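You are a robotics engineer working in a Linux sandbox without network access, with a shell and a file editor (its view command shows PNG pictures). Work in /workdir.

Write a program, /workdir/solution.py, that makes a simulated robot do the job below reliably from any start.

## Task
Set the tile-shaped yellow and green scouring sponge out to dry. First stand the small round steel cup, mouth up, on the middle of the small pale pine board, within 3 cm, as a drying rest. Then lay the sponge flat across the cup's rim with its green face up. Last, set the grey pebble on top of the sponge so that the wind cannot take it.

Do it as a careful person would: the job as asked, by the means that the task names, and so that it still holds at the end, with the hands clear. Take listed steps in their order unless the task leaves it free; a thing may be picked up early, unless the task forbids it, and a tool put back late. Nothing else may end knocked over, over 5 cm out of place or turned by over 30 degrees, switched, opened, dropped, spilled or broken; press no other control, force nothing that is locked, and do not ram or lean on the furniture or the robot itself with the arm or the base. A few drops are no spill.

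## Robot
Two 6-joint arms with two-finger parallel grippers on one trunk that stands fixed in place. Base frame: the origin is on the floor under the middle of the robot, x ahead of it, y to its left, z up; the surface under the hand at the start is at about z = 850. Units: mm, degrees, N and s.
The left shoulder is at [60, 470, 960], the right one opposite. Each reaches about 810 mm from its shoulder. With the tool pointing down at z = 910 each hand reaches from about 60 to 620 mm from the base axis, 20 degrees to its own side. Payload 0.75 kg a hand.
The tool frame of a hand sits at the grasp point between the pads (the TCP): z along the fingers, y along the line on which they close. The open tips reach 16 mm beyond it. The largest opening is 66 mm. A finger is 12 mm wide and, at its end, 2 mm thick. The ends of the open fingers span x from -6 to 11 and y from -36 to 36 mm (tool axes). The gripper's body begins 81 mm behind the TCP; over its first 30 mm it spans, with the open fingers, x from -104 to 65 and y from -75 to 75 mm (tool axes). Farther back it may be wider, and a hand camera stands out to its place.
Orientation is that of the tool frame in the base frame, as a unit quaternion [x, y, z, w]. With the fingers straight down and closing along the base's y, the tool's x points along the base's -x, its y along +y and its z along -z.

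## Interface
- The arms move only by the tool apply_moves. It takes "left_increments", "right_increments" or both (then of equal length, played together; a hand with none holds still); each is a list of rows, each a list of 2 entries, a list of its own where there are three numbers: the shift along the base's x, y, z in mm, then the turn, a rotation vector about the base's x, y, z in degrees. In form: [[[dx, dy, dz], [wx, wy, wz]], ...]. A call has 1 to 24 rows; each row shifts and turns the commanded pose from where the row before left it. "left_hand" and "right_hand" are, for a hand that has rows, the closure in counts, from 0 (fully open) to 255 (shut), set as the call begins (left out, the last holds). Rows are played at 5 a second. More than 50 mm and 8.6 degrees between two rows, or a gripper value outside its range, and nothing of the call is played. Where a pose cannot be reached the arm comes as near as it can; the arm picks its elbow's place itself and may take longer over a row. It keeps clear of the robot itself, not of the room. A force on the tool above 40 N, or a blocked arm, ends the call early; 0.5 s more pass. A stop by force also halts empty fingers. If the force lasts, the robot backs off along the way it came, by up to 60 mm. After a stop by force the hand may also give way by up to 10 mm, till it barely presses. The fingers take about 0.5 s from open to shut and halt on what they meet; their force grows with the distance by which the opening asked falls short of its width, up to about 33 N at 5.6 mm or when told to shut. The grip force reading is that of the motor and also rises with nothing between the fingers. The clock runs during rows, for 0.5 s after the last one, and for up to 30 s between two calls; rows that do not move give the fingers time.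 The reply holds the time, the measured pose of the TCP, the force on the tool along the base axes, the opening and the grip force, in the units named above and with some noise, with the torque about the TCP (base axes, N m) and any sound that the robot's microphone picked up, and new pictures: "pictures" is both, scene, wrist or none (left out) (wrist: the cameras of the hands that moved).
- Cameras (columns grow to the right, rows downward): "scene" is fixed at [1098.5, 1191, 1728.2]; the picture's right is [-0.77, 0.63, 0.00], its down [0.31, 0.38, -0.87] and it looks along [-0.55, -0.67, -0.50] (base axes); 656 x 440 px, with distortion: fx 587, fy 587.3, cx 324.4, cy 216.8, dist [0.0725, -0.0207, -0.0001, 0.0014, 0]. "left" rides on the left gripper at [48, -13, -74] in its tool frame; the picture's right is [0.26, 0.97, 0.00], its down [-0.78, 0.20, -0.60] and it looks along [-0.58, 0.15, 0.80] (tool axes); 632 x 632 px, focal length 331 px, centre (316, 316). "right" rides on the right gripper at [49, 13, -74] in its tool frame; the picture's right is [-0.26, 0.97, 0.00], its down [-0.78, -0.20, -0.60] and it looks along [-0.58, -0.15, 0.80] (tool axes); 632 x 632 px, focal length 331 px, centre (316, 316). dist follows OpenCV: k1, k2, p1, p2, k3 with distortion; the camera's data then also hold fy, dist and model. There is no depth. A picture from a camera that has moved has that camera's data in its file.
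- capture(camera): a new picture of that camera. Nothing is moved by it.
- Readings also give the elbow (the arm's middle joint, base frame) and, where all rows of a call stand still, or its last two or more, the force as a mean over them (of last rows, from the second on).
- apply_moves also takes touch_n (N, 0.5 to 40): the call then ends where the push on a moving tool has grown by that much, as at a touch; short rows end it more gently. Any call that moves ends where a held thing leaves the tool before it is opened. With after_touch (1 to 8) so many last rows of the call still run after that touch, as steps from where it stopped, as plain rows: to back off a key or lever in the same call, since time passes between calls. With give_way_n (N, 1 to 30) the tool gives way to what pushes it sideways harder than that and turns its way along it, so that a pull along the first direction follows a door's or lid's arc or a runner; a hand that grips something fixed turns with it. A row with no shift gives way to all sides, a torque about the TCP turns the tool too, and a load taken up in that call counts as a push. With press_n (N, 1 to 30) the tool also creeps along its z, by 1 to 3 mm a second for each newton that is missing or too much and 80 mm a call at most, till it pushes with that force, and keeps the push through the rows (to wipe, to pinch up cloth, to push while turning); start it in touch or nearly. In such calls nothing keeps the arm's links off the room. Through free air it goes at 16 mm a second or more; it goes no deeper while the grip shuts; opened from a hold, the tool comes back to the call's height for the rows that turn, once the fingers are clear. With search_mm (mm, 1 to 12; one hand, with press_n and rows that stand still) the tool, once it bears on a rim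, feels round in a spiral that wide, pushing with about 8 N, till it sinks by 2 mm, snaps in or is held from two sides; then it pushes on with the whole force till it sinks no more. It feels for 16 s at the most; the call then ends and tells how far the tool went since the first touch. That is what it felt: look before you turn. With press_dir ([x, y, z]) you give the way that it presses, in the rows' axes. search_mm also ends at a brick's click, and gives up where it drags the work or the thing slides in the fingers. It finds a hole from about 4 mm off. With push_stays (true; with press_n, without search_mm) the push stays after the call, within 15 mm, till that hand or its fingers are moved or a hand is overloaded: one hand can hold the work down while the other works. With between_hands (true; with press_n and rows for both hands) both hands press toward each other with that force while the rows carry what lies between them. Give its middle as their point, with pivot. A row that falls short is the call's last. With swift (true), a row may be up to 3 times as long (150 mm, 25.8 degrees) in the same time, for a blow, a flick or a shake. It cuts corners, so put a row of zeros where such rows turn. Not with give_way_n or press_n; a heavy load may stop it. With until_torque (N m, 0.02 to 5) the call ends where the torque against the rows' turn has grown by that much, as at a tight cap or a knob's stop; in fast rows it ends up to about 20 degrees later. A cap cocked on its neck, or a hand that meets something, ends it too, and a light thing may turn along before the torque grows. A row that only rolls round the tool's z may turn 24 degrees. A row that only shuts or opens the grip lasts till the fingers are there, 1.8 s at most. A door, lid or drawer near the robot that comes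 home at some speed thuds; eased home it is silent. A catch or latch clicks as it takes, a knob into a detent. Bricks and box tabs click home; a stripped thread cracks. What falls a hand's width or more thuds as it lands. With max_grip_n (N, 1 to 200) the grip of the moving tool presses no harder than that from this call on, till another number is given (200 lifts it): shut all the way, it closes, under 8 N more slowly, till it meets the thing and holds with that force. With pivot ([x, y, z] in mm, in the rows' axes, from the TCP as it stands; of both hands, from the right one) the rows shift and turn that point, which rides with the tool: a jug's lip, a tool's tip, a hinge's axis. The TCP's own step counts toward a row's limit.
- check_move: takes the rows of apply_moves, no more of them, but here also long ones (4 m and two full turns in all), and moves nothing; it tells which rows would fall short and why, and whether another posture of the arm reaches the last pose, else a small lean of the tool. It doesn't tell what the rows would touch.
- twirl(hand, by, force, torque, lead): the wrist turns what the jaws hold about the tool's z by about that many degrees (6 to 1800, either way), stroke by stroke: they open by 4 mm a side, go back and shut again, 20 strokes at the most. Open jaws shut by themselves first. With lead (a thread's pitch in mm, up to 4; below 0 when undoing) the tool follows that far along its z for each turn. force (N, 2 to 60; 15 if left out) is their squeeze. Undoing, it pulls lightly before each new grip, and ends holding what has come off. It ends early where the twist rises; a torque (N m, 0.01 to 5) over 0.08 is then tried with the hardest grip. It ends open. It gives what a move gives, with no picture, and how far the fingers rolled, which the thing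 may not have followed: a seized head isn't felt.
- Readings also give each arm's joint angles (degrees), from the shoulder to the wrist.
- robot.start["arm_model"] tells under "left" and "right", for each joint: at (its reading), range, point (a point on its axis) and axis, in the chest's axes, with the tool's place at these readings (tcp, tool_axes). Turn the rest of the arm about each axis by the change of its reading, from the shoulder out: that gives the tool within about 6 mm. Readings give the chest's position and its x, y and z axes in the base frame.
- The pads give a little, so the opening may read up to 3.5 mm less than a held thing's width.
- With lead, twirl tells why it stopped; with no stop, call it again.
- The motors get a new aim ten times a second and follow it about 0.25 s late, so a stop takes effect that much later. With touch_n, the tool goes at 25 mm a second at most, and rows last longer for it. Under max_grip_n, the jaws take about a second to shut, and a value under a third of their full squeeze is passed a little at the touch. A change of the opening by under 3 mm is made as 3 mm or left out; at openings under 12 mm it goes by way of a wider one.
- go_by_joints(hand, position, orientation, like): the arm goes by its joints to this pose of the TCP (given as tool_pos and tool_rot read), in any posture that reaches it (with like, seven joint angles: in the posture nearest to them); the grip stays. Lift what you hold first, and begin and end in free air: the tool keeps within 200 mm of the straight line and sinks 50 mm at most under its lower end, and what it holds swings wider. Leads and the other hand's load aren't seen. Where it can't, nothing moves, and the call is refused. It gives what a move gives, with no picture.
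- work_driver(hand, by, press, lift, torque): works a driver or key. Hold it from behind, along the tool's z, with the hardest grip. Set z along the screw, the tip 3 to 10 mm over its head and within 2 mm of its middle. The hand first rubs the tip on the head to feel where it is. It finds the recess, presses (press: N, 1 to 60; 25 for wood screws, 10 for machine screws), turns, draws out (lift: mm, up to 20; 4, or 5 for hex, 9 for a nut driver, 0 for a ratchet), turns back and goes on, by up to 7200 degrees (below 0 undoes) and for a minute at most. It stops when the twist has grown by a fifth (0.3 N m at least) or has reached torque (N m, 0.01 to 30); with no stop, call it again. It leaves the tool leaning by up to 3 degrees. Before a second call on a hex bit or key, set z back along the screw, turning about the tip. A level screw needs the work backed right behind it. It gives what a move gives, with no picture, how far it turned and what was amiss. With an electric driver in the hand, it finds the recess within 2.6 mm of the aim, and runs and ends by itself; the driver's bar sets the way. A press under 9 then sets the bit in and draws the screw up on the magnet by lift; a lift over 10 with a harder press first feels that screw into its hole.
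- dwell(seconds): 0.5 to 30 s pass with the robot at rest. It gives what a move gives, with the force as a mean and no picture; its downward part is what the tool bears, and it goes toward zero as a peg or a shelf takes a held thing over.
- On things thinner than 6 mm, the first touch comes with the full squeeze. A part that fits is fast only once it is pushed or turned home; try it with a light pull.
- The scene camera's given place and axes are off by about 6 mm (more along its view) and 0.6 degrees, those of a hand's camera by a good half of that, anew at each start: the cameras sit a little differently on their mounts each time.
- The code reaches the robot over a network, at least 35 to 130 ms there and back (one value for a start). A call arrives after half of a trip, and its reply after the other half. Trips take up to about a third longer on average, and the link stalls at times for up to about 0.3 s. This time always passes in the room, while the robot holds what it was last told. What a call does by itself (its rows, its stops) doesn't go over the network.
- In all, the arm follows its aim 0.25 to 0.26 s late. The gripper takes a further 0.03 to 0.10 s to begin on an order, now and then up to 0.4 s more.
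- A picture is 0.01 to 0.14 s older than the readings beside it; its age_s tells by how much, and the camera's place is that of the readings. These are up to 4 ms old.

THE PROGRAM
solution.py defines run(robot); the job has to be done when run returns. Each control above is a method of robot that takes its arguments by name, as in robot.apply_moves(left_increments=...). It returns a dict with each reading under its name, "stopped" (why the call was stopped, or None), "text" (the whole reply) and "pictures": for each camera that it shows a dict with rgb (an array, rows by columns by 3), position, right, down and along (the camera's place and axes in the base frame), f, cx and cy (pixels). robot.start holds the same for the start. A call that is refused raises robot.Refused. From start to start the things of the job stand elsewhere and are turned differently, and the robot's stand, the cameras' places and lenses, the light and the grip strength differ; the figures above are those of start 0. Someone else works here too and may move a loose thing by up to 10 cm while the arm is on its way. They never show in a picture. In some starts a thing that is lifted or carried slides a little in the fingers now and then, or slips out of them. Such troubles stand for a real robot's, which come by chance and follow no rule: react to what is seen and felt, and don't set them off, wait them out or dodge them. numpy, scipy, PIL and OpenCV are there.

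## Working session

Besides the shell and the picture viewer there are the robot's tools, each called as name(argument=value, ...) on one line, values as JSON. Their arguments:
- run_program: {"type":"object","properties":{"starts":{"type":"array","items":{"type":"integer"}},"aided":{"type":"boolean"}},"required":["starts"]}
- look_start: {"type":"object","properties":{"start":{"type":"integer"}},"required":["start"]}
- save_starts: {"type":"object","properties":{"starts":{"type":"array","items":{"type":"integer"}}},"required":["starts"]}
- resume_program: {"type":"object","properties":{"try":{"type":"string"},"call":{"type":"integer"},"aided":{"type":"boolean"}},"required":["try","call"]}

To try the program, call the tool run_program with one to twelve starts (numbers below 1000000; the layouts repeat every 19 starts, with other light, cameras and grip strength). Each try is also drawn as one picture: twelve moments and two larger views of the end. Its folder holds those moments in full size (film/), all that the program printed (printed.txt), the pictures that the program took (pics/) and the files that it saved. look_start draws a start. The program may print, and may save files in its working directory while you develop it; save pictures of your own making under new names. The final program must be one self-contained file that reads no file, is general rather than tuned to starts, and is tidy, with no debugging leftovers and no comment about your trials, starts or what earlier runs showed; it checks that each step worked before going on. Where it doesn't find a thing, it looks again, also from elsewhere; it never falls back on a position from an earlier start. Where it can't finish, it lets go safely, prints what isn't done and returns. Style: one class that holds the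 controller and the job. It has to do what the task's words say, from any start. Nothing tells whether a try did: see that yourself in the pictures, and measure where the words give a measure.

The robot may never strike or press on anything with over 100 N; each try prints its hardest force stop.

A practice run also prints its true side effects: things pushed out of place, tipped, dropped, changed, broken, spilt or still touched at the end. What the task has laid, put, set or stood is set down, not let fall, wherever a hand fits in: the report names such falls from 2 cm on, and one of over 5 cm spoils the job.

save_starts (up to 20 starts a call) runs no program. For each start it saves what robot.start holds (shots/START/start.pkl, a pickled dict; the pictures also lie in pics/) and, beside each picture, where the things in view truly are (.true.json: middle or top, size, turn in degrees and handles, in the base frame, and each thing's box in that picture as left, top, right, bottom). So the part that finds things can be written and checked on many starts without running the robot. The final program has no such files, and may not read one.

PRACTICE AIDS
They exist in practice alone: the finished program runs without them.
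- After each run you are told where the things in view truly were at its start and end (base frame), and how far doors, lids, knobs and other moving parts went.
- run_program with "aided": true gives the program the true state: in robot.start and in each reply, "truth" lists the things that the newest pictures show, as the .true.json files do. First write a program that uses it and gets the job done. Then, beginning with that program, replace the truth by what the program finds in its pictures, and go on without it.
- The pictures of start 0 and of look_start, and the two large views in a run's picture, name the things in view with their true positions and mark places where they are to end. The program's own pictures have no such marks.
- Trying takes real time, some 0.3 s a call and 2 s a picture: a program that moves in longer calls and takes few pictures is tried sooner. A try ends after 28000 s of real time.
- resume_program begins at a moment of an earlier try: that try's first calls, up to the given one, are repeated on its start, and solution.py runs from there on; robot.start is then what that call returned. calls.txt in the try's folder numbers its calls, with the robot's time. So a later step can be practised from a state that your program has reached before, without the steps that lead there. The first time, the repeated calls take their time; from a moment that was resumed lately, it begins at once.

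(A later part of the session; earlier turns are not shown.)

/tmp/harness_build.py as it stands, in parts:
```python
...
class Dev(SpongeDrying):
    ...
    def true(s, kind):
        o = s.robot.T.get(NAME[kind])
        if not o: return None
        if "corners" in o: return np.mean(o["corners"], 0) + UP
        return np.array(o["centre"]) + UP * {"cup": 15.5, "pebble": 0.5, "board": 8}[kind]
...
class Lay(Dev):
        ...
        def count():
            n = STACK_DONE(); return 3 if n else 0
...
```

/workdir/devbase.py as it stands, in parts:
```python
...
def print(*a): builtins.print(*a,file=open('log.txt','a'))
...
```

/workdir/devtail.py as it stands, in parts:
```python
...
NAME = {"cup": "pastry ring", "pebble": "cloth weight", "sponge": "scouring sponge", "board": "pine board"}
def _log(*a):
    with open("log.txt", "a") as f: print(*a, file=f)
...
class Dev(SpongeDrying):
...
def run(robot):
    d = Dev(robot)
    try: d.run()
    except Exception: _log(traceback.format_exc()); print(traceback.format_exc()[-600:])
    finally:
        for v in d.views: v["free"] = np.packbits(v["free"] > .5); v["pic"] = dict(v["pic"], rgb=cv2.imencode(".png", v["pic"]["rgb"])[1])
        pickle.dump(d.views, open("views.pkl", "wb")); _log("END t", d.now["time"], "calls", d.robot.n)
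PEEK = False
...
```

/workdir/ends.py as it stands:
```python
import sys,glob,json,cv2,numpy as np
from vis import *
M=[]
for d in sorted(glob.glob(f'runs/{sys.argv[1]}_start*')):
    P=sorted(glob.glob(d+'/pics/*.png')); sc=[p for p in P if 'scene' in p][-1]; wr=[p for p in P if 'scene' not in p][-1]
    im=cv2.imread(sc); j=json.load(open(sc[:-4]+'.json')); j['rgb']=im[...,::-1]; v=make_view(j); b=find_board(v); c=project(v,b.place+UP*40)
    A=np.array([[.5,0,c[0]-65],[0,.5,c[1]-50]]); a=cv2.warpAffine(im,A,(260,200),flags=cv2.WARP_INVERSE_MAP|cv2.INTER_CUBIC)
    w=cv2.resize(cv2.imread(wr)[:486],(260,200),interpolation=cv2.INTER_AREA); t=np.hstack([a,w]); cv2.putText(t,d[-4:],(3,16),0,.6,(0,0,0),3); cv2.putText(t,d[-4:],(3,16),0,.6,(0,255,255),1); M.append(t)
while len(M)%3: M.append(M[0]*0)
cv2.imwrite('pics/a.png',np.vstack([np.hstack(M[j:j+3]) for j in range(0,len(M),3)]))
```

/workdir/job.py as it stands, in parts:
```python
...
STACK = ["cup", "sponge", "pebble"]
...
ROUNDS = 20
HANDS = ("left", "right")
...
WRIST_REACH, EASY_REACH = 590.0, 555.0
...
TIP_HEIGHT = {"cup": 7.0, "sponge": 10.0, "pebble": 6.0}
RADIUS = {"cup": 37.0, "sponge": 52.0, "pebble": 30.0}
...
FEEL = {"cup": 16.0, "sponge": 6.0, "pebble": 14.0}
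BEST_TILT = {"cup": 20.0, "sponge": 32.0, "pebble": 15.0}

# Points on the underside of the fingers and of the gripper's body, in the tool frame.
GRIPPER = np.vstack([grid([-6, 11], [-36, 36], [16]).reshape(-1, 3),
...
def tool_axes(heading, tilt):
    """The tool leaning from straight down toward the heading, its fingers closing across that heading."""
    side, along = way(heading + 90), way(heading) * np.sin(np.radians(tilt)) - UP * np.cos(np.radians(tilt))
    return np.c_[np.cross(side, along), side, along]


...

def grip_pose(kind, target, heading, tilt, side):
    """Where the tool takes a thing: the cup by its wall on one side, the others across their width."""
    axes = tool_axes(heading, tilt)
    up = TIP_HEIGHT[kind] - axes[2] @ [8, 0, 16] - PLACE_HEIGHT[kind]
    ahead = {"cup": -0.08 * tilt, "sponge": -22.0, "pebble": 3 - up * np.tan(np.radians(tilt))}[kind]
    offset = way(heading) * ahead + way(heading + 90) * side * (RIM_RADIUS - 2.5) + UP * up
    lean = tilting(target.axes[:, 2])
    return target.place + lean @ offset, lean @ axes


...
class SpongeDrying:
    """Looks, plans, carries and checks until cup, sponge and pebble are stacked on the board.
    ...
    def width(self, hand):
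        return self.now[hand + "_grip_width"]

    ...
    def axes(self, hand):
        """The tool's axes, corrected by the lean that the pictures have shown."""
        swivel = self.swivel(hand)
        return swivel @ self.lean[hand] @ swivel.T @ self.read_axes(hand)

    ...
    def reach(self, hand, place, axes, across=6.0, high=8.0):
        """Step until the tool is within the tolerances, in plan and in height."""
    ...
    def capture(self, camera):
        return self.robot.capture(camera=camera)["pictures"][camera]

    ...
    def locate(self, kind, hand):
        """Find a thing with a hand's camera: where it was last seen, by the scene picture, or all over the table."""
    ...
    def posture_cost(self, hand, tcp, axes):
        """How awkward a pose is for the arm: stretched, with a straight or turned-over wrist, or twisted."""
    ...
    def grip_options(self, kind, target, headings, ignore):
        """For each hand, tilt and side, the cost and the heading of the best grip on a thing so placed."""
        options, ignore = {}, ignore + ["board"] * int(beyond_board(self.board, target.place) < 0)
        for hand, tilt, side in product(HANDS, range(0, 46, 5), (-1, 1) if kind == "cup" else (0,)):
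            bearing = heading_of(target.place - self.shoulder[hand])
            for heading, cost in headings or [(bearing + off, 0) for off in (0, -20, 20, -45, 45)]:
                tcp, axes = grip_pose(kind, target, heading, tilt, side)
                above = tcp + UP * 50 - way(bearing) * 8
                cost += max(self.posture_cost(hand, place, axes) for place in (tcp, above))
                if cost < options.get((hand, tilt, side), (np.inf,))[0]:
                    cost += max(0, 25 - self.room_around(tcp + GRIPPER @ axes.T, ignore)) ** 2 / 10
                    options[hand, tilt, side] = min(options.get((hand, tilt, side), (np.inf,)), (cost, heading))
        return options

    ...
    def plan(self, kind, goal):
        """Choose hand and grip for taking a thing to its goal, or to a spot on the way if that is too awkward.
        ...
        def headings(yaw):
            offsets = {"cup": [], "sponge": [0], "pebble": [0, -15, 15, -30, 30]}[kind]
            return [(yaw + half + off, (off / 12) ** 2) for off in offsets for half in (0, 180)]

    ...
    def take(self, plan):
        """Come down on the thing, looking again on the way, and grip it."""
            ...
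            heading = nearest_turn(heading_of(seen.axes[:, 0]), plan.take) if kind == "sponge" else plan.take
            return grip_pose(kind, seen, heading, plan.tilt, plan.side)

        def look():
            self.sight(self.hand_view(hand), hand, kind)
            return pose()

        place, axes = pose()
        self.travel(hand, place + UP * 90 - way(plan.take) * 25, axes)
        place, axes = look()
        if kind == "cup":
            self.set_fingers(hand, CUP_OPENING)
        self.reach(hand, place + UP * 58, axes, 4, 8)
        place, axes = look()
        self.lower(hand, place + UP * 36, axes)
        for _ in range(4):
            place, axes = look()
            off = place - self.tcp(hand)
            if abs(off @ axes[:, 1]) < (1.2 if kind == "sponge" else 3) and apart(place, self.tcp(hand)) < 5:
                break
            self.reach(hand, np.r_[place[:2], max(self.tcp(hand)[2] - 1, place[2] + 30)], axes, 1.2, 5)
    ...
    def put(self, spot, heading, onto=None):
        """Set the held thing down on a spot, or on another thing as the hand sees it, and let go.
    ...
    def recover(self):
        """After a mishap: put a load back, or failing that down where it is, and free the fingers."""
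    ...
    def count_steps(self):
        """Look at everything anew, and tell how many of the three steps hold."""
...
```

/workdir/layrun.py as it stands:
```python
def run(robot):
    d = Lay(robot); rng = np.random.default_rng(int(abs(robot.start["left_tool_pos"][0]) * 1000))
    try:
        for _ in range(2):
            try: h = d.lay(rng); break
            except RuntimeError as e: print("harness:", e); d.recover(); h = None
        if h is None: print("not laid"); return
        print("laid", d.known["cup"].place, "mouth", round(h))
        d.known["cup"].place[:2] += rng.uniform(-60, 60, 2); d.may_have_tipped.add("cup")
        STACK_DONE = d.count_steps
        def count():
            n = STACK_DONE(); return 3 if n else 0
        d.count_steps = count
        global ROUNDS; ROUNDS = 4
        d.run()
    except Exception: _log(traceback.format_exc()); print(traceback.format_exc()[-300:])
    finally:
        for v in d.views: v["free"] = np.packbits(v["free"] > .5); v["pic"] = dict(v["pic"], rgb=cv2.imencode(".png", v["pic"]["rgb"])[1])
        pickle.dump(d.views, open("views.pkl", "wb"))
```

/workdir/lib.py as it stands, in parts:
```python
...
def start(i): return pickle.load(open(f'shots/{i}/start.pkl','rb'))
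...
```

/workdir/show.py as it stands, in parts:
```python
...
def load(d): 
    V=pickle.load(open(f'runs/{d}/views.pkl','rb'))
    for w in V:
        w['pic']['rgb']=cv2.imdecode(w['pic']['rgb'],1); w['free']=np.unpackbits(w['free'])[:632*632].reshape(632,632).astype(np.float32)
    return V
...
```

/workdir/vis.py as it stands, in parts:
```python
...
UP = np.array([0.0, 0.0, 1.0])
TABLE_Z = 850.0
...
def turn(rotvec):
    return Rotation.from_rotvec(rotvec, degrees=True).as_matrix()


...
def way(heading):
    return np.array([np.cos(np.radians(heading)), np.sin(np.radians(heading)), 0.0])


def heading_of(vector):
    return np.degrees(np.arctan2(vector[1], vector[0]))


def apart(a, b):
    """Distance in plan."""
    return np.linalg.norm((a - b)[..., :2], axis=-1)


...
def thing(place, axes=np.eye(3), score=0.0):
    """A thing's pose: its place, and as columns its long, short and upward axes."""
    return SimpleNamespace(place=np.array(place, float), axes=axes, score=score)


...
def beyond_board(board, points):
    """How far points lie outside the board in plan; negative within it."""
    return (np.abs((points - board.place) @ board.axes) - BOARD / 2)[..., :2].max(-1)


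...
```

View /workdir/pics/b.png

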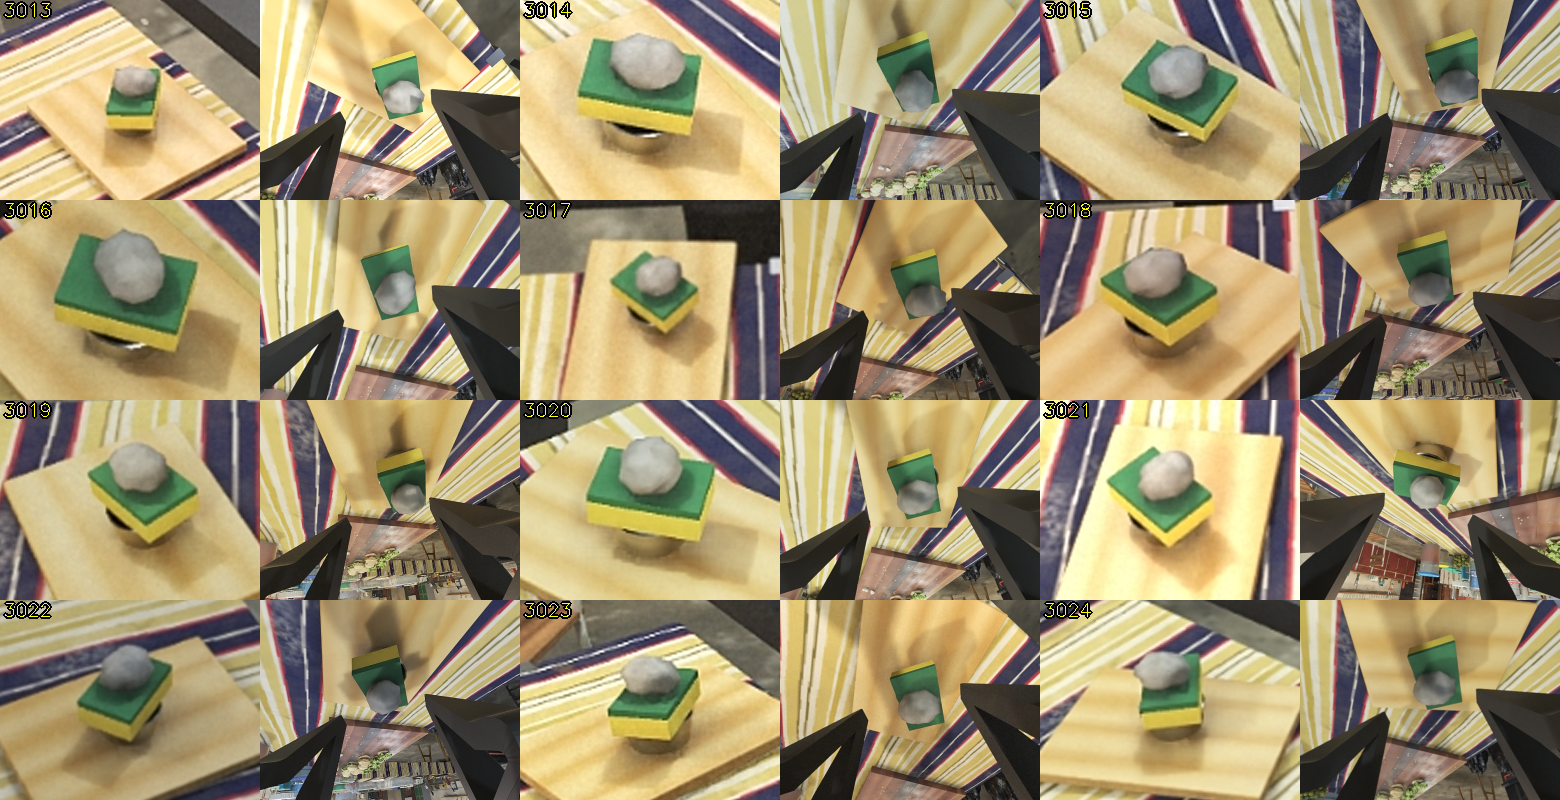

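run_program(starts=[3025,3026,3027,3028,3029,3030,3031,3032,3033,3034,3035,3036])

```text
start 3025: the program ran to its end; ended at 227 s after 164 calls; force stops 0; side effects: none; picture: runs/044_start3025/film.png
truly, at the start (base frame, mm): pastry ring middle [554.0, 212.0, 865.0], turned 36.0 degrees; pine board middle [465.0, -19.0, 857.0], turned -122.0 degrees; scouring sponge middle [549.0, -333.0, 865.0]; cloth weight middle [439.0, 213.0, 867.0], turned -158.0 degrees
truly, at the end (base frame, mm): pastry ring middle [457.0, -24.0, 880.0], turned 12.0 degrees; pine board middle [465.0, -19.0, 857.0], turned -122.0 degrees; scouring sponge middle [455.0, -22.0, 911.0]; cloth weight middle [459.0, -18.0, 942.0], turned 113.0 degrees
Done: the cup stands on the board, the sponge lies across it and the pebble on top.

start 3026: the program ran to its end; ended at 253 s after 175 calls; force stops 0; side effects: none; picture: runs/044_start3026/film.png
truly, at the start (base frame, mm): pastry ring middle [580.0, 144.0, 865.0], turned -35.0 degrees; pine board middle [396.0, -77.0, 857.0], turned -161.0 degrees; scouring sponge middle [377.0, -293.0, 865.0]; cloth weight middle [481.0, 155.0, 867.0], turned 143.0 degrees
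truly, at the end (base frame, mm): pastry ring middle [398.0, -75.0, 880.0], turned -78.0 degrees; pine board middle [396.0, -77.0, 857.0], turned -161.0 degrees; scouring sponge middle [395.0, -75.0, 911.0]; cloth weight middle [395.0, -76.0, 942.0], turned 148.0 degrees
Mishap: the pebble is no longer where it was
Done: the cup stands on the board, the sponge lies across it and the pebble on top.

start 3027: the program ran to its end; ended at 220 s after 154 calls; force stops 0; side effects: none; picture: runs/044_start3027/film.png
truly, at the start (base frame, mm): pastry ring middle [625.0, 296.0, 865.0], turned -107.0 degrees; pine board middle [578.0, 30.0, 857.0], turned 175.0 degrees; scouring sponge middle [360.0, -153.0, 865.0]; cloth weight middle [400.0, 221.0, 867.0], turned 27.0 degrees
truly, at the end (base frame, mm): pastry ring middle [575.0, 23.0, 880.0], turned -159.0 degrees; pine board middle [578.0, 30.0, 857.0], turned 175.0 degrees; scouring sponge middle [573.0, 23.0, 911.0]; cloth weight middle [576.0, 23.0, 942.0], turned -64.0 degrees
Done: the cup stands on the board, the sponge lies across it and the pebble on top.

start 3028: the program ran to its end; ended at 223 s after 165 calls; force stops 0; side effects: none; picture: runs/044_start3028/film.png
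truly, at the start (base frame, mm): pastry ring middle [541.0, 185.0, 865.0], turned -172.0 degrees; pine board middle [447.0, -107.0, 857.0], turned 79.0 degrees; scouring sponge middle [375.0, -289.0, 865.0]; cloth weight middle [351.0, 132.0, 867.0], turned 75.0 degrees
truly, at the end (base frame, mm): pastry ring middle [451.0, -105.0, 880.0], turned 178.0 degrees; pine board middle [447.0, -107.0, 857.0], turned 79.0 degrees; scouring sponge middle [449.0, -104.0, 911.0]; cloth weight middle [453.0, -102.0, 942.0], turned 71.0 degrees
Mishap: the pebble is no longer where it was
Done: the cup stands on the board, the sponge lies across it and the pebble on top.

start 3029: the program ran to its end; ended at 237 s after 160 calls; force stops 0; side effects: none; picture: runs/044_start3029/film.png
truly, at the start (base frame, mm): pastry ring middle [495.0, 188.0, 865.0], turned -17.0 degrees; pine board middle [438.0, -95.0, 857.0], turned 110.0 degrees; scouring sponge middle [341.0, -327.0, 865.0]; cloth weight middle [340.0, 181.0, 867.0], turned -111.0 degrees
truly, at the end (base frame, mm): pastry ring middle [438.0, -96.0, 880.0], turned 0.0 degrees; pine board middle [438.0, -95.0, 857.0], turned 110.0 degrees; scouring sponge middle [441.0, -94.0, 911.0]; cloth weight middle [445.0, -95.0, 942.0], turned -66.0 degrees
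Mishap: the cup is no longer where it was
Done: the cup stands on the board, the sponge lies across it and the pebble on top.

start 3030: the program ran to its end; ended at 214 s after 155 calls; force stops 0; side effects: none; picture: runs/044_start3030/film.png
truly, at the start (base frame, mm): pastry ring middle [644.0, 195.0, 865.0], turned -111.0 degrees; pine board middle [406.0, 18.0, 857.0], turned 101.0 degrees; scouring sponge middle [580.0, -268.0, 865.0]; cloth weight middle [384.0, 239.0, 867.0], turned -72.0 degrees
truly, at the end (base frame, mm): pastry ring middle [413.0, 24.0, 880.0], turned -138.0 degrees; pine board middle [406.0, 18.0, 857.0], turned 101.0 degrees; scouring sponge middle [410.0, 19.0, 911.0]; cloth weight middle [409.0, 17.0, 942.0], turned -60.0 degrees
Done: the cup stands on the board, the sponge lies across it and the pebble on top.

start 3031: the program ran to its end; ended at 251 s after 172 calls; force stops 0; side effects: none; picture: runs/044_start3031/film.png
truly, at the start (base frame, mm): pastry ring middle [547.0, 239.0, 865.0], turned 16.0 degrees; pine board middle [525.0, -42.0, 857.0], turned -144.0 degrees; scouring sponge middle [521.0, -346.0, 865.0]; cloth weight middle [378.0, 167.0, 867.0], turned -15.0 degrees
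truly, at the end (base frame, mm): pastry ring middle [519.0, -40.0, 880.0], turned 40.0 degrees; pine board middle [525.0, -42.0, 857.0], turned -144.0 degrees; scouring sponge middle [513.0, -38.0, 911.0]; cloth weight middle [517.0, -41.0, 942.0], turned -47.0 degrees
Mishap: the cup is no longer where it was
Done: the cup stands on the board, the sponge lies across it and the pebble on top.

start 3032: the program ran to its end; ended at 266 s after 181 calls; force stops 0; side effects: none; picture: runs/044_start3032/film.png
truly, at the start (base frame, mm): pastry ring middle [539.0, 247.0, 865.0], turned -161.0 degrees; pine board middle [433.0, -62.0, 857.0], turned 0.0 degrees; scouring sponge middle [566.0, -279.0, 865.0]; cloth weight middle [392.0, 250.0, 867.0], turned 91.0 degrees
truly, at the end (base frame, mm): pastry ring middle [440.0, -53.0, 880.0], turned -155.0 degrees; pine board middle [433.0, -62.0, 857.0], turned 0.0 degrees; scouring sponge middle [436.0, -52.0, 911.0]; cloth weight middle [436.0, -51.0, 942.0], turned 137.0 degrees
Mishap: the pebble slipped out of the fingers
Done: the cup stands on the board, the sponge lies across it and the pebble on top.

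start 3033: the program ran to its end; ended at 349 s after 242 calls; force stops 0; side effects: none; picture: runs/044_start3033/film.png
truly, at the start (base frame, mm): pastry ring middle [494.0, 161.0, 865.0], turned 138.0 degrees; pine board middle [598.0, -107.0, 857.0], turned -98.0 degrees; scouring sponge middle [595.0, -288.0, 865.0]; cloth weight middle [391.0, 250.0, 867.0], turned -156.0 degrees
truly, at the end (base frame, mm): pastry ring middle [606.0, -115.0, 880.0], turned 97.0 degrees; pine board middle [598.0, -107.0, 857.0], turned -98.0 degrees; scouring sponge middle [604.0, -115.0, 911.0]; cloth weight middle [607.0, -115.0, 942.0], turned 29.0 degrees
Done: the cup stands on the board, the sponge lies across it and the pebble on top.

start 3034: the program ran to its end; ended at 222 s after 158 calls; force stops 0; side effects: none; picture: runs/044_start3034/film.png
truly, at the start (base frame, mm): pastry ring middle [541.0, 199.0, 865.0], turned -27.0 degrees; pine board middle [512.0, -33.0, 857.0], turned 124.0 degrees; scouring sponge middle [566.0, -305.0, 865.0]; cloth weight middle [352.0, 175.0, 867.0], turned -39.0 degrees
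truly, at the end (base frame, mm): pastry ring middle [501.0, -30.0, 880.0], turned -47.0 degrees; pine board middle [512.0, -33.0, 857.0], turned 124.0 degrees; scouring sponge middle [496.0, -30.0, 911.0]; cloth weight middle [498.0, -32.0, 942.0], turned -63.0 degrees
Done: the cup stands on the board, the sponge lies across it and the pebble on top.

start 3035: the program ran to its end; ended at 280 s after 204 calls; force stops 0; side effects: none; picture: runs/044_start3035/film.png
truly, at the start (base frame, mm): pastry ring middle [487.0, 139.0, 865.0], turned 28.0 degrees; pine board middle [458.0, -154.0, 857.0], turned -85.0 degrees; scouring sponge middle [335.0, -368.0, 865.0]; cloth weight middle [347.0, 106.0, 867.0], turned 0.0 degrees
truly, at the end (base frame, mm): pastry ring middle [456.0, -148.0, 880.0], turned -50.0 degrees; pine board middle [458.0, -154.0, 857.0], turned -85.0 degrees; scouring sponge middle [454.0, -146.0, 911.0]; cloth weight middle [456.0, -144.0, 942.0], turned -7.0 degrees
Done: the cup stands on the board, the sponge lies across it and the pebble on top.

start 3036: the program ran to its end; ended at 228 s after 158 calls; force stops 0; side effects: none; picture: runs/044_start3036/film.png
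truly, at the start (base frame, mm): pastry ring middle [579.0, 121.0, 865.0], turned 48.0 degrees; pine board middle [448.0, -82.0, 857.0], turned 85.0 degrees; scouring sponge middle [577.0, -297.0, 865.0]; cloth weight middle [460.0, 176.0, 867.0], turned -84.0 degrees
truly, at the end (base frame, mm): pastry ring middle [442.0, -76.0, 880.0], turned 16.0 degrees; pine board middle [448.0, -82.0, 857.0], turned 85.0 degrees; scouring sponge middle [444.0, -73.0, 911.0]; cloth weight middle [449.0, -71.0, 942.0], turned -56.0 degrees
Done: the cup stands on the board, the sponge lies across it and the pebble on top.
```

```bash
cd /workdir && python ends.py 044
```

```text
(no output)
```

View /workdir/pics/a.png

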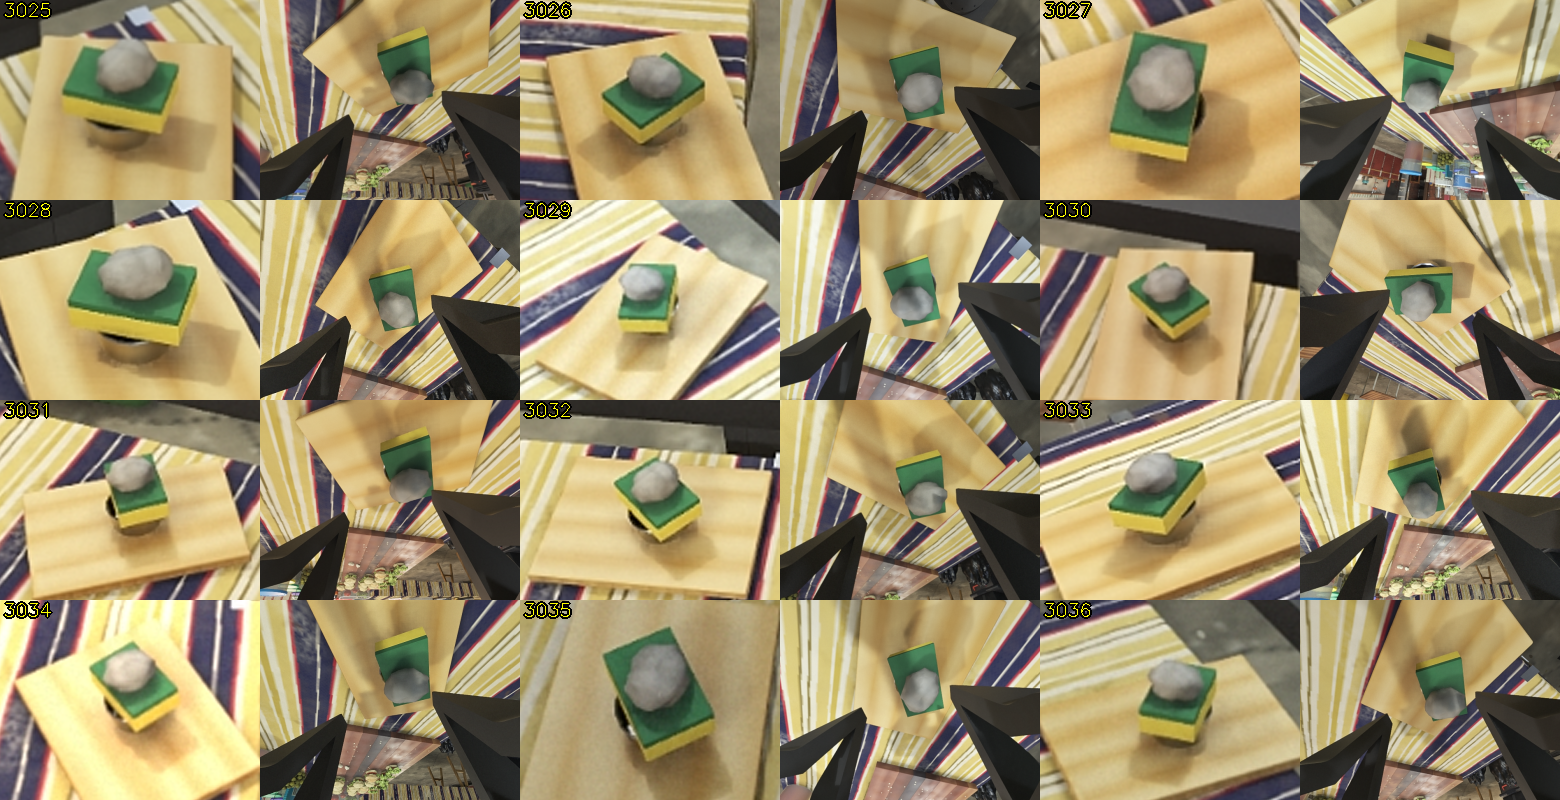

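run_program(starts=[3037,3038,3039,3040,3041,3042,3043,3044,3045,3046,3047,3048])

```text
start 3037: the program ran to its end; ended at 243 s after 161 calls; force stops 0; side effects: none; picture: runs/045_start3037/film.png
truly, at the start (base frame, mm): pastry ring middle [617.0, 218.0, 865.0], turned 111.0 degrees; pine board middle [531.0, -28.0, 857.0], turned 50.0 degrees; scouring sponge middle [491.0, -253.0, 865.0]; cloth weight middle [327.0, 194.0, 867.0], turned -127.0 degrees
truly, at the end (base frame, mm): pastry ring middle [536.0, -18.0, 880.0], turned 109.0 degrees; pine board middle [531.0, -28.0, 857.0], turned 50.0 degrees; scouring sponge middle [534.0, -18.0, 911.0]; cloth weight middle [536.0, -18.0, 942.0], turned -52.0 degrees
Mishap: the cup is no longer where it was
Done: the cup stands on the board, the sponge lies across it and the pebble on top.

start 3038: the program ran to its end; ended at 277 s after 186 calls; force stops 0; side effects: none; picture: runs/045_start3038/film.png
truly, at the start (base frame, mm): pastry ring middle [571.0, 215.0, 865.0], turned -27.0 degrees; pine board middle [572.0, -41.0, 857.0], turned 116.0 degrees; scouring sponge middle [505.0, -241.0, 865.0]; cloth weight middle [434.0, 167.0, 867.0], turned -24.0 degrees
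truly, at the end (base frame, mm): pastry ring middle [561.0, -28.0, 880.0], turned -20.0 degrees; pine board middle [572.0, -41.0, 857.0], turned 116.0 degrees; scouring sponge middle [555.0, -26.0, 911.0]; cloth weight middle [552.0, -31.0, 942.0], turned -57.0 degrees
Mishap: the pebble slipped out of the fingers
Done: the cup stands on the board, the sponge lies across it and the pebble on top.

start 3039: the program ran to its end; ended at 248 s after 175 calls; force stops 0; side effects: none; picture: runs/045_start3039/film.png
truly, at the start (base frame, mm): pastry ring middle [655.0, 116.0, 865.0], turned 104.0 degrees; pine board middle [476.0, -87.0, 857.0], turned -67.0 degrees; scouring sponge middle [345.0, -328.0, 865.0]; cloth weight middle [327.0, 179.0, 867.0], turned 16.0 degrees
truly, at the end (base frame, mm): pastry ring middle [466.0, -74.0, 880.0], turned 97.0 degrees; pine board middle [476.0, -87.0, 857.0], turned -67.0 degrees; scouring sponge middle [462.0, -72.0, 911.0]; cloth weight middle [466.0, -66.0, 942.0], turned 19.0 degrees
Mishap: the pebble is no longer where it was
Done: the cup stands on the board, the sponge lies across it and the pebble on top.

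start 3040: the program ran to its end; ended at 211 s after 140 calls; force stops 0; side effects: none; picture: runs/045_start3040/film.png
truly, at the start (base frame, mm): pastry ring middle [557.0, 279.0, 865.0], turned -51.0 degrees; pine board middle [541.0, 7.0, 857.0], turned -96.0 degrees; scouring sponge middle [528.0, -211.0, 865.0]; cloth weight middle [379.0, 233.0, 867.0], turned 81.0 degrees
truly, at the end (base frame, mm): pastry ring middle [547.0, 10.0, 880.0], turned -29.0 degrees; pine board middle [541.0, 7.0, 857.0], turned -96.0 degrees; scouring sponge middle [546.0, 10.0, 911.0]; cloth weight middle [545.0, 11.0, 942.0], turned 131.0 degrees
Done: the cup stands on the board, the sponge lies across it and the pebble on top.

start 3041: the program ran to its end; ended at 217 s after 148 calls; force stops 0; side effects: none; picture: runs/045_start3041/film.png
truly, at the start (base frame, mm): pastry ring middle [677.0, 215.0, 865.0], turned -144.0 degrees; pine board middle [553.0, -38.0, 857.0], turned 96.0 degrees; scouring sponge middle [408.0, -333.0, 865.0]; cloth weight middle [490.0, 232.0, 867.0], turned -108.0 degrees
truly, at the end (base frame, mm): pastry ring middle [548.0, -33.0, 880.0], turned -172.0 degrees; pine board middle [553.0, -38.0, 857.0], turned 96.0 degrees; scouring sponge middle [546.0, -33.0, 911.0]; cloth weight middle [547.0, -33.0, 942.0], turned -51.0 degrees
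Done: the cup stands on the board, the sponge lies across it and the pebble on top.

start 3042: the program ran to its end; ended at 378 s after 114 calls; force stops 0; side effects: none; picture: runs/045_start3042/film.png
truly, at the start (base frame, mm): pastry ring middle [597.0, 109.0, 865.0], turned -150.0 degrees; pine board middle [448.0, -117.0, 857.0], turned -81.0 degrees; scouring sponge middle [340.0, -303.0, 865.0]; cloth weight middle [415.0, 239.0, 867.0], turned 23.0 degrees
truly, at the end (base frame, mm): pastry ring middle [675.0, 56.0, 865.0], turned -153.0 degrees; pine board middle [448.0, -117.0, 857.0], turned -81.0 degrees; scouring sponge middle [340.0, -303.0, 865.0]; cloth weight middle [415.0, 239.0, 867.0], turned 23.0 degrees
Mishap: the cup is no longer where it was
Mishap: no hand can carry the cup
Mishap: no hand can carry the cup
Mishap: no hand can carry the cup
Mishap: no hand can carry the cup
Mishap: no hand can carry the cup
Mishap: no hand can carry the cup
Mishap: no hand can carry the cup
Mishap: no hand can carry the cup
Mishap: no hand can carry the cup
Mishap: no hand can carry the cup
Mishap: no hand can carry the cup
Mishap: no hand can carry the cup
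Mishap: no hand can carry the cup
Mishap: no hand can carry the cup
Mishap: no hand can carry the cup
Mishap: no hand can carry the cup
Mishap: no hand can carry the cup
Mishap: no hand can carry the cup
Mishap: no hand can carry the cup
Not done: the cup does not stand on the board's middle; the sponge does not lie across the cup; the pebble does not lie on the sponge

start 3043: the program ran to its end; ended at 277 s after 190 calls; force stops 0; side effects: none; picture: runs/045_start3043/film.png
truly, at the start (base frame, mm): pastry ring middle [487.0, 180.0, 865.0], turned -21.0 degrees; pine board middle [478.0, -82.0, 857.0], turned 25.0 degrees; scouring sponge middle [509.0, -337.0, 865.0]; cloth weight middle [381.0, 165.0, 867.0], turned 31.0 degrees
truly, at the end (base frame, mm): pastry ring middle [467.0, -83.0, 880.0], turned 26.0 degrees; pine board middle [478.0, -82.0, 857.0], turned 25.0 degrees; scouring sponge middle [464.0, -82.0, 911.0]; cloth weight middle [468.0, -84.0, 942.0], turned -58.0 degrees
Mishap: the pebble is no longer where it was
Done: the cup stands on the board, the sponge lies across it and the pebble on top.

start 3044: the program ran to its end; ended at 232 s after 166 calls; force stops 0; side effects: none; picture: runs/045_start3044/film.png
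truly, at the start (base frame, mm): pastry ring middle [554.0, 212.0, 865.0], turned 36.0 degrees; pine board middle [465.0, -19.0, 857.0], turned -122.0 degrees; scouring sponge middle [549.0, -333.0, 865.0]; cloth weight middle [439.0, 213.0, 867.0], turned -158.0 degrees
truly, at the end (base frame, mm): pastry ring middle [465.0, -22.0, 880.0], turned -9.0 degrees; pine board middle [465.0, -19.0, 857.0], turned -122.0 degrees; scouring sponge middle [462.0, -19.0, 911.0]; cloth weight middle [461.0, -20.0, 942.0], turned 120.0 degrees
Done: the cup stands on the board, the sponge lies across it and the pebble on top.

start 3045: the program ran to its end; ended at 241 s after 166 calls; force stops 0; side effects: none; picture: runs/045_start3045/film.png
truly, at the start (base frame, mm): pastry ring middle [580.0, 144.0, 865.0], turned -35.0 degrees; pine board middle [396.0, -77.0, 857.0], turned -161.0 degrees; scouring sponge middle [377.0, -293.0, 865.0]; cloth weight middle [481.0, 155.0, 867.0], turned 143.0 degrees
truly, at the end (base frame, mm): pastry ring middle [399.0, -71.0, 880.0], turned -58.0 degrees; pine board middle [396.0, -77.0, 857.0], turned -161.0 degrees; scouring sponge middle [396.0, -73.0, 911.0]; cloth weight middle [395.0, -71.0, 942.0], turned 103.0 degrees
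Mishap: the cup is no longer where it was
Done: the cup stands on the board, the sponge lies across it and the pebble on top.

start 3046: the program ran to its end; ended at 205 s after 149 calls; force stops 0; side effects: none; picture: runs/045_start3046/film.png
truly, at the start (base frame, mm): pastry ring middle [625.0, 296.0, 865.0], turned -107.0 degrees; pine board middle [578.0, 30.0, 857.0], turned 175.0 degrees; scouring sponge middle [360.0, -153.0, 865.0]; cloth weight middle [400.0, 221.0, 867.0], turned 27.0 degrees
truly, at the end (base frame, mm): pastry ring middle [584.0, 31.0, 880.0], turned -119.0 degrees; pine board middle [578.0, 30.0, 857.0], turned 175.0 degrees; scouring sponge middle [585.0, 33.0, 911.0]; cloth weight middle [585.0, 33.0, 942.0], turned 114.0 degrees
Done: the cup stands on the board, the sponge lies across it and the pebble on top.

start 3047: the program ran to its end; ended at 220 s after 160 calls; force stops 0; side effects: none; picture: runs/045_start3047/film.png
truly, at the start (base frame, mm): pastry ring middle [541.0, 185.0, 865.0], turned -172.0 degrees; pine board middle [447.0, -107.0, 857.0], turned 79.0 degrees; scouring sponge middle [375.0, -289.0, 865.0]; cloth weight middle [351.0, 132.0, 867.0], turned 75.0 degrees
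truly, at the end (base frame, mm): pastry ring middle [437.0, -96.0, 880.0], turned 126.0 degrees; pine board middle [447.0, -107.0, 857.0], turned 79.0 degrees; scouring sponge middle [434.0, -95.0, 911.0]; cloth weight middle [438.0, -92.0, 942.0], turned 48.0 degrees
Done: the cup stands on the board, the sponge lies across it and the pebble on top.

start 3048: the program ran to its end; ended at 227 s after 159 calls; force stops 0; side effects: none; picture: runs/045_start3048/film.png
truly, at the start (base frame, mm): pastry ring middle [495.0, 188.0, 865.0], turned -17.0 degrees; pine board middle [438.0, -95.0, 857.0], turned 110.0 degrees; scouring sponge middle [341.0, -327.0, 865.0]; cloth weight middle [340.0, 181.0, 867.0], turned -111.0 degrees
truly, at the end (base frame, mm): pastry ring middle [432.0, -98.0, 880.0], turned -10.0 degrees; pine board middle [438.0, -95.0, 857.0], turned 110.0 degrees; scouring sponge middle [431.0, -97.0, 911.0]; cloth weight middle [432.0, -98.0, 942.0], turned -64.0 degrees
Done: the cup stands on the board, the sponge lies across it and the pebble on top.
```

```bash
cd /workdir && cat runs/*/printed.txt | grep -h "Mishap\|harness" | sed -e 's/harness/Mishap/' | cut -c1-70 | sort | uniq -c | sort -rn | head -20
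cat > r1.py <<'E'
import pickle,glob,json,numpy as np,sys
G={}; exec(open('vis.py').read()+open('job.py').read(),G); globals().update(G)
from multiprocessing import Pool
L={}
for f in glob.glob('shots/*/pics/*scene*.true.json'):
    n=int(f.split('/')[1]); j=json.load(open(f)); j=j if isinstance(j,list) else j['things']; L[n%19]={o['name']:o for o in j}
def mk(l):
    s=SpongeDrying.__new__(SpongeDrying); s.shoulder={'left':np.array([60,470,960.]),'right':np.array([60,-470,960.])}; s.easy_reach={h:EASY_REACH for h in HANDS}
    T=L[l]; b=T['pine board']; s.board=thing(np.r_[b['centre'][:2],865],turn(UP*b['yaw']))
    c=np.array(T['scouring sponge']['corners']); e=[c[i]-c[0] for i in range(1,4)]; e=sorted(e,key=np.linalg.norm)[1]
    s.known={'cup':thing(np.r_[T['pastry ring']['centre'][:2],881]),'sponge':thing(np.r_[c.mean(0)[:2],880],turn(UP*heading_of(e))),'pebble':thing(np.r_[T['cloth weight']['centre'][:2],867.5],turn(UP*T['cloth weight']['yaw']))}
    return s
def one(l):
    out={}
    for i,k in enumerate(STACK):
        bad=n=0
        for r in (60,80,97):
            for a in range(0,360,20):
                s=mk(l)
                for m,kk in enumerate(STACK[:i]): s.known[kk]=thing(s.board.place+UP*(31+30*m))
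                p=s.known[k].place; p+=way(a)*r
                if beyond_board(s.board,p)<RADIUS[k]-8: continue
                n+=1; yaw=heading_of(s.known[k].axes[:,0])
                hs={'cup':None,'sponge':[(yaw,0),(yaw+180,0)],'pebble':[(yaw+h+o,0) for h in (0,180) for o in (0,-15,15,-30,30)]}[k]
                bad+=not s.grip_options(k,s.known[k],hs,[k])
        out[k]=round(bad/n,2)
    return l,out
if __name__=='__main__':
    R=Pool(2).map(one,sorted(L)); print([r for r in R if any(r[1].values())]); print({k:np.mean([r[1][k] for r in R]).round(3) for k in STACK})
E
time timeout 570 python r1.py
```

```text
     82 Mishap: the cup is no longer where it was
     40 Mishap: the pebble slipped out of the fingers
     34 Mishap: the cup is not to be found
     19 Mishap: no hand can carry the cup
     18 Mishap: the pebble is no longer where it was
     17 Mishap: the left hand does not get where it is sent
      9 Mishap: the sponge is no longer where it was
      9 Mishap: the pebble is not to be found
      9 Mishap: the fingers do not get round the pebble
      8 Mishap: the sponge is not to be found
      8 Mishap: the cup slipped out of the fingers
      5 Mishap: the right hand was stopped in row 4 (right hand): the force on
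      4 Mishap: no hand can carry the pebble
      3 Mishap: the right hand was stopped in row 3 (right hand): the force on
      3 Mishap: the fingers do not get round the cup
      1 Mishap: the right hand was stopped in row 2 (right hand): the force on
      1 Mishap: the left hand was stopped in row 3 (left hand): the force on t
      1 Mishap: the left hand was stopped in row 2 (left hand): the force on t
      1 Mishap: the left hand does not see the cup
      1 Mishap: the grip missed the cup
[(1, {'cup': 0.15, 'sponge': 0.0, 'pebble': 0.0}), (2, {'cup': 0.06, 'sponge': 0.0, 'pebble': 0.0}), (4, {'cup': 0.0, 'sponge': 0.06, 'pebble': 0.0}), (9, {'cup': 0.04, 'sponge': 0.0, 'pebble': 0.0}), (18, {'cup': 0.3, 'sponge': 0.0, 'pebble': 0.0})]
{'cup': np.float64(0.029), 'sponge': np.float64(0.003), 'pebble': np.float64(0.0)}
real	0m28.249s
user	0m52.278s
sys	0m0.072s
```

```bash
cd /workdir && python - <<'E'
j=open('job.py').read()
def rep(s,a,b):
    assert s.count(a)==1,a
    return s.replace(a,b)
j=rep(j,'''BEST_TILT = {"cup": 20.0, "sponge": 32.0, "pebble": 15.0}
''','''BEST_TILT = {"cup": 20.0, "sponge": 32.0, "pebble": 15.0}
MOST_TILT = {"cup": 55, "sponge": 45, "pebble": 45}
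''')
j=rep(j,'''def grip_pose(kind, target, heading, tilt, side):
    """Where the tool takes a thing: the cup by its wall on one side, the others across their width."""
    axes = tool_axes(heading, tilt)
    up = TIP_HEIGHT[kind] - axes[2]''','''def overtilt(tilt):
    """How much flatter the tool lies than a full-depth grip allows; only a far cup calls for that."""
    return max(0, tilt - 45)


def grip_pose(kind, target, heading, tilt, side):
    """Where the tool takes a thing: the cup by its wall on one side, the others across their width."""
    axes = tool_axes(heading, tilt)
    up = TIP_HEIGHT[kind] + 0.8 * overtilt(tilt) - axes[2]''')
j=rep(j,"product(HANDS, range(0, 46, 5), (-1, 1)","product(HANDS, range(0, MOST_TILT[kind] + 1, 5), (-1, 1)")
j=rep(j,"cost += max(self.posture_cost(hand, place, axes) for place in (tcp, above))","cost += overtilt(tilt) + max(self.posture_cost(hand, place, axes) for place in (tcp, above))")
j=rep(j,'''"pebble": [0, -15, 15, -30, 30]}[kind]
            return [(yaw + half + off, (off / 12) ** 2) for off''','''"pebble": [0, -15, 15, -30, 30, -55, 55]}[kind]
            return [(yaw + half + off, (off / 12) ** 2 + 100 * (abs(off) > 30)) for off''')
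j=rep(j,"place + UP * 90 - way(plan.take) * 25, axes)","place + UP * 90 - way(plan.take) * (25 + 3 * overtilt(plan.tilt)), axes)")
j=rep(j,"self.reach(hand, place + UP * 58, axes, 4, 8)","self.reach(hand, place + UP * 58 - way(plan.take) * 2 * overtilt(plan.tilt), axes, 4, 8)")
open('job.py','w').write(j)
E
cat > fartail.py <<'E'

# ---- practice scaffolding: set the cup down far away
def run(robot):
    d = Dev(robot); rng = np.random.default_rng(int(abs(robot.start["left_tool_pos"][0]) * 1000)); h = "left"
    try:
        for attempt in range(3):
            try:
                d.count_steps(); d.locate("cup", h); seen = d.known["cup"]; side = rng.choice([-1, 1])
                d.take(SimpleNamespace(hand=h, kind="cup", tilt=55, side=side, take=heading_of(seen.place - d.shoulder[h])))
                D = rng.uniform(740, 764)
                for b in range(-33, -10, 2):
                    spot = np.r_[(d.shoulder[h] + way(b) * D)[:2], TABLE_Z]
                    if beyond_board(d.board, spot) > 45: break
                d.put(spot, b - 10 * side); d.capture("scene")
                c = d.true("cup"); print("far", c, round(apart(c, d.shoulder[h])), d.robot.T[NAME["cup"]]["tilt"]); _log("FAR"); break
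            except RuntimeError as e: print("harness:", e); d.recover()
        plain = d.count_steps
        d.count_steps = lambda: 3 if plain() else 0
        global ROUNDS; ROUNDS = 5
        d.run()
    except Exception: _log(traceback.format_exc()); print(traceback.format_exc()[-300:])
    finally:
        for v in d.views: v["free"] = np.packbits(v["free"] > .5); v["pic"] = dict(v["pic"], rgb=cv2.imencode(".png", v["pic"]["rgb"])[1])
        pickle.dump(d.views, open("views.pkl", "wb"))
PEEK = True
E
cat vis.py job.py devtail.py fartail.py > solution.py; timeout 300 python r1.py
```

```text
[(1, {'cup': 0.06, 'sponge': 0.0, 'pebble': 0.0}), (4, {'cup': 0.0, 'sponge': 0.06, 'pebble': 0.0}), (18, {'cup': 0.17, 'sponge': 0.0, 'pebble': 0.0})]
{'cup': np.float64(0.012), 'sponge': np.float64(0.003), 'pebble': np.float64(0.0)}
```

run_program(starts=[401,417,400,408,405,415], aided=true)

```text
start 401: the program ran to its end; ended at 842 s after 487 calls; force stops 0; side effects: none; picture: runs/046_start401/film.png
truly, at the start (base frame, mm): pastry ring middle [597.0, 109.0, 865.0], turned -150.0 degrees; pine board middle [448.0, -117.0, 857.0], turned -81.0 degrees; scouring sponge middle [340.0, -303.0, 865.0]; cloth weight middle [415.0, 239.0, 867.0], turned 23.0 degrees
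truly, at the end (base frame, mm): pastry ring middle [693.0, 78.0, 877.0], turned -139.0 degrees; pine board middle [448.0, -117.0, 857.0], turned -81.0 degrees; scouring sponge middle [340.0, -303.0, 865.0]; cloth weight middle [415.0, 239.0, 867.0], turned 23.0 degrees
far [696.   74.  893.5] 749 31
Mishap: the cup is not to be found
Mishap: the cup is not to be found
Mishap: the cup is not to be found
Mishap: the cup is not to be found
Mishap: the cup is not to be found
Not done: the cup does not stand on the board's middle; the sponge does not lie across the cup; the pebble does not lie on the sponge

start 417: the program ran to its end; ended at 156 s after 121 calls; force stops 0; side effects: none; picture: runs/046_start417/film.png
truly, at the start (base frame, mm): pastry ring middle [655.0, 116.0, 865.0], turned 104.0 degrees; pine board middle [476.0, -87.0, 857.0], turned -67.0 degrees; scouring sponge middle [345.0, -328.0, 865.0]; cloth weight middle [327.0, 179.0, 867.0], turned 16.0 degrees
truly, at the end (base frame, mm): pastry ring middle [466.0, -89.0, 880.0], turned 47.0 degrees; pine board middle [476.0, -87.0, 857.0], turned -67.0 degrees; scouring sponge middle [345.0, -328.0, 865.0]; cloth weight middle [327.0, 179.0, 867.0], turned 16.0 degrees
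far [681.   74.  880.5] 736 0
Done: the cup stands on the board, the sponge lies across it and the pebble on top.

start 400: the program ran to its end; ended at 163 s after 116 calls; force stops 0; side effects: none; picture: runs/046_start400/film.png
truly, at the start (base frame, mm): pastry ring middle [677.0, 215.0, 865.0], turned -144.0 degrees; pine board middle [553.0, -38.0, 857.0], turned 96.0 degrees; scouring sponge middle [408.0, -333.0, 865.0]; cloth weight middle [490.0, 232.0, 867.0], turned -108.0 degrees
truly, at the end (base frame, mm): pastry ring middle [552.0, -29.0, 880.0], turned -147.0 degrees; pine board middle [553.0, -38.0, 857.0], turned 96.0 degrees; scouring sponge middle [408.0, -333.0, 865.0]; cloth weight middle [490.0, 232.0, 867.0], turned -108.0 degrees
far [707.   97.  880.5] 747 0
Done: the cup stands on the board, the sponge lies across it and the pebble on top.

start 408: the program ran to its end; ended at 328 s after 235 calls; force stops 1, the hardest at 40 N; side effects: none; picture: runs/046_start408/film.png
truly, at the start (base frame, mm): pastry ring middle [644.0, 195.0, 865.0], turned -111.0 degrees; pine board middle [406.0, 18.0, 857.0], turned 101.0 degrees; scouring sponge middle [580.0, -268.0, 865.0]; cloth weight middle [384.0, 239.0, 867.0], turned -72.0 degrees
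truly, at the end (base frame, mm): pastry ring middle [397.0, 6.0, 880.0], turned -170.0 degrees; pine board middle [406.0, 18.0, 857.0], turned 101.0 degrees; scouring sponge middle [580.0, -268.0, 865.0]; cloth weight middle [384.0, 239.0, 867.0], turned -72.0 degrees
harness: the left hand was stopped in row 2 (left hand): the force on the tool passed its limit at 40 N (the readings are from after the stop); the commanded pose is now the measured one
far [692.   78.  892.5] 744 27
Mishap: the cup is not to be found
Done: the cup stands on the board, the sponge lies across it and the pebble on top.

start 405: the program ran to its end; ended at 151 s after 113 calls; force stops 0; side effects: none; picture: runs/046_start405/film.png
truly, at the start (base frame, mm): pastry ring middle [625.0, 296.0, 865.0], turned -107.0 degrees; pine board middle [578.0, 30.0, 857.0], turned 175.0 degrees; scouring sponge middle [360.0, -153.0, 865.0]; cloth weight middle [400.0, 221.0, 867.0], turned 27.0 degrees
truly, at the end (base frame, mm): pastry ring middle [582.0, 44.0, 880.0], turned -106.0 degrees; pine board middle [575.0, 31.0, 857.0], turned 176.0 degrees; scouring sponge middle [360.0, -153.0, 865.0]; cloth weight middle [400.0, 221.0, 867.0], turned 27.0 degrees
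far [703.  117.  898.5] 734 29
Done: the cup stands on the board, the sponge lies across it and the pebble on top.

start 415: the program ran to its end; ended at 161 s after 123 calls; force stops 0; side effects: none; picture: runs/046_start415/film.png
truly, at the start (base frame, mm): pastry ring middle [617.0, 218.0, 865.0], turned 111.0 degrees; pine board middle [531.0, -28.0, 857.0], turned 50.0 degrees; scouring sponge middle [491.0, -253.0, 865.0]; cloth weight middle [327.0, 194.0, 867.0], turned -127.0 degrees
truly, at the end (base frame, mm): pastry ring middle [530.0, -21.0, 880.0], turned 89.0 degrees; pine board middle [531.0, -28.0, 857.0], turned 50.0 degrees; scouring sponge middle [491.0, -253.0, 865.0]; cloth weight middle [327.0, 194.0, 867.0], turned -127.0 degrees
far [677.   52.  880.5] 745 0
Done: the cup stands on the board, the sponge lies across it and the pebble on top.
```

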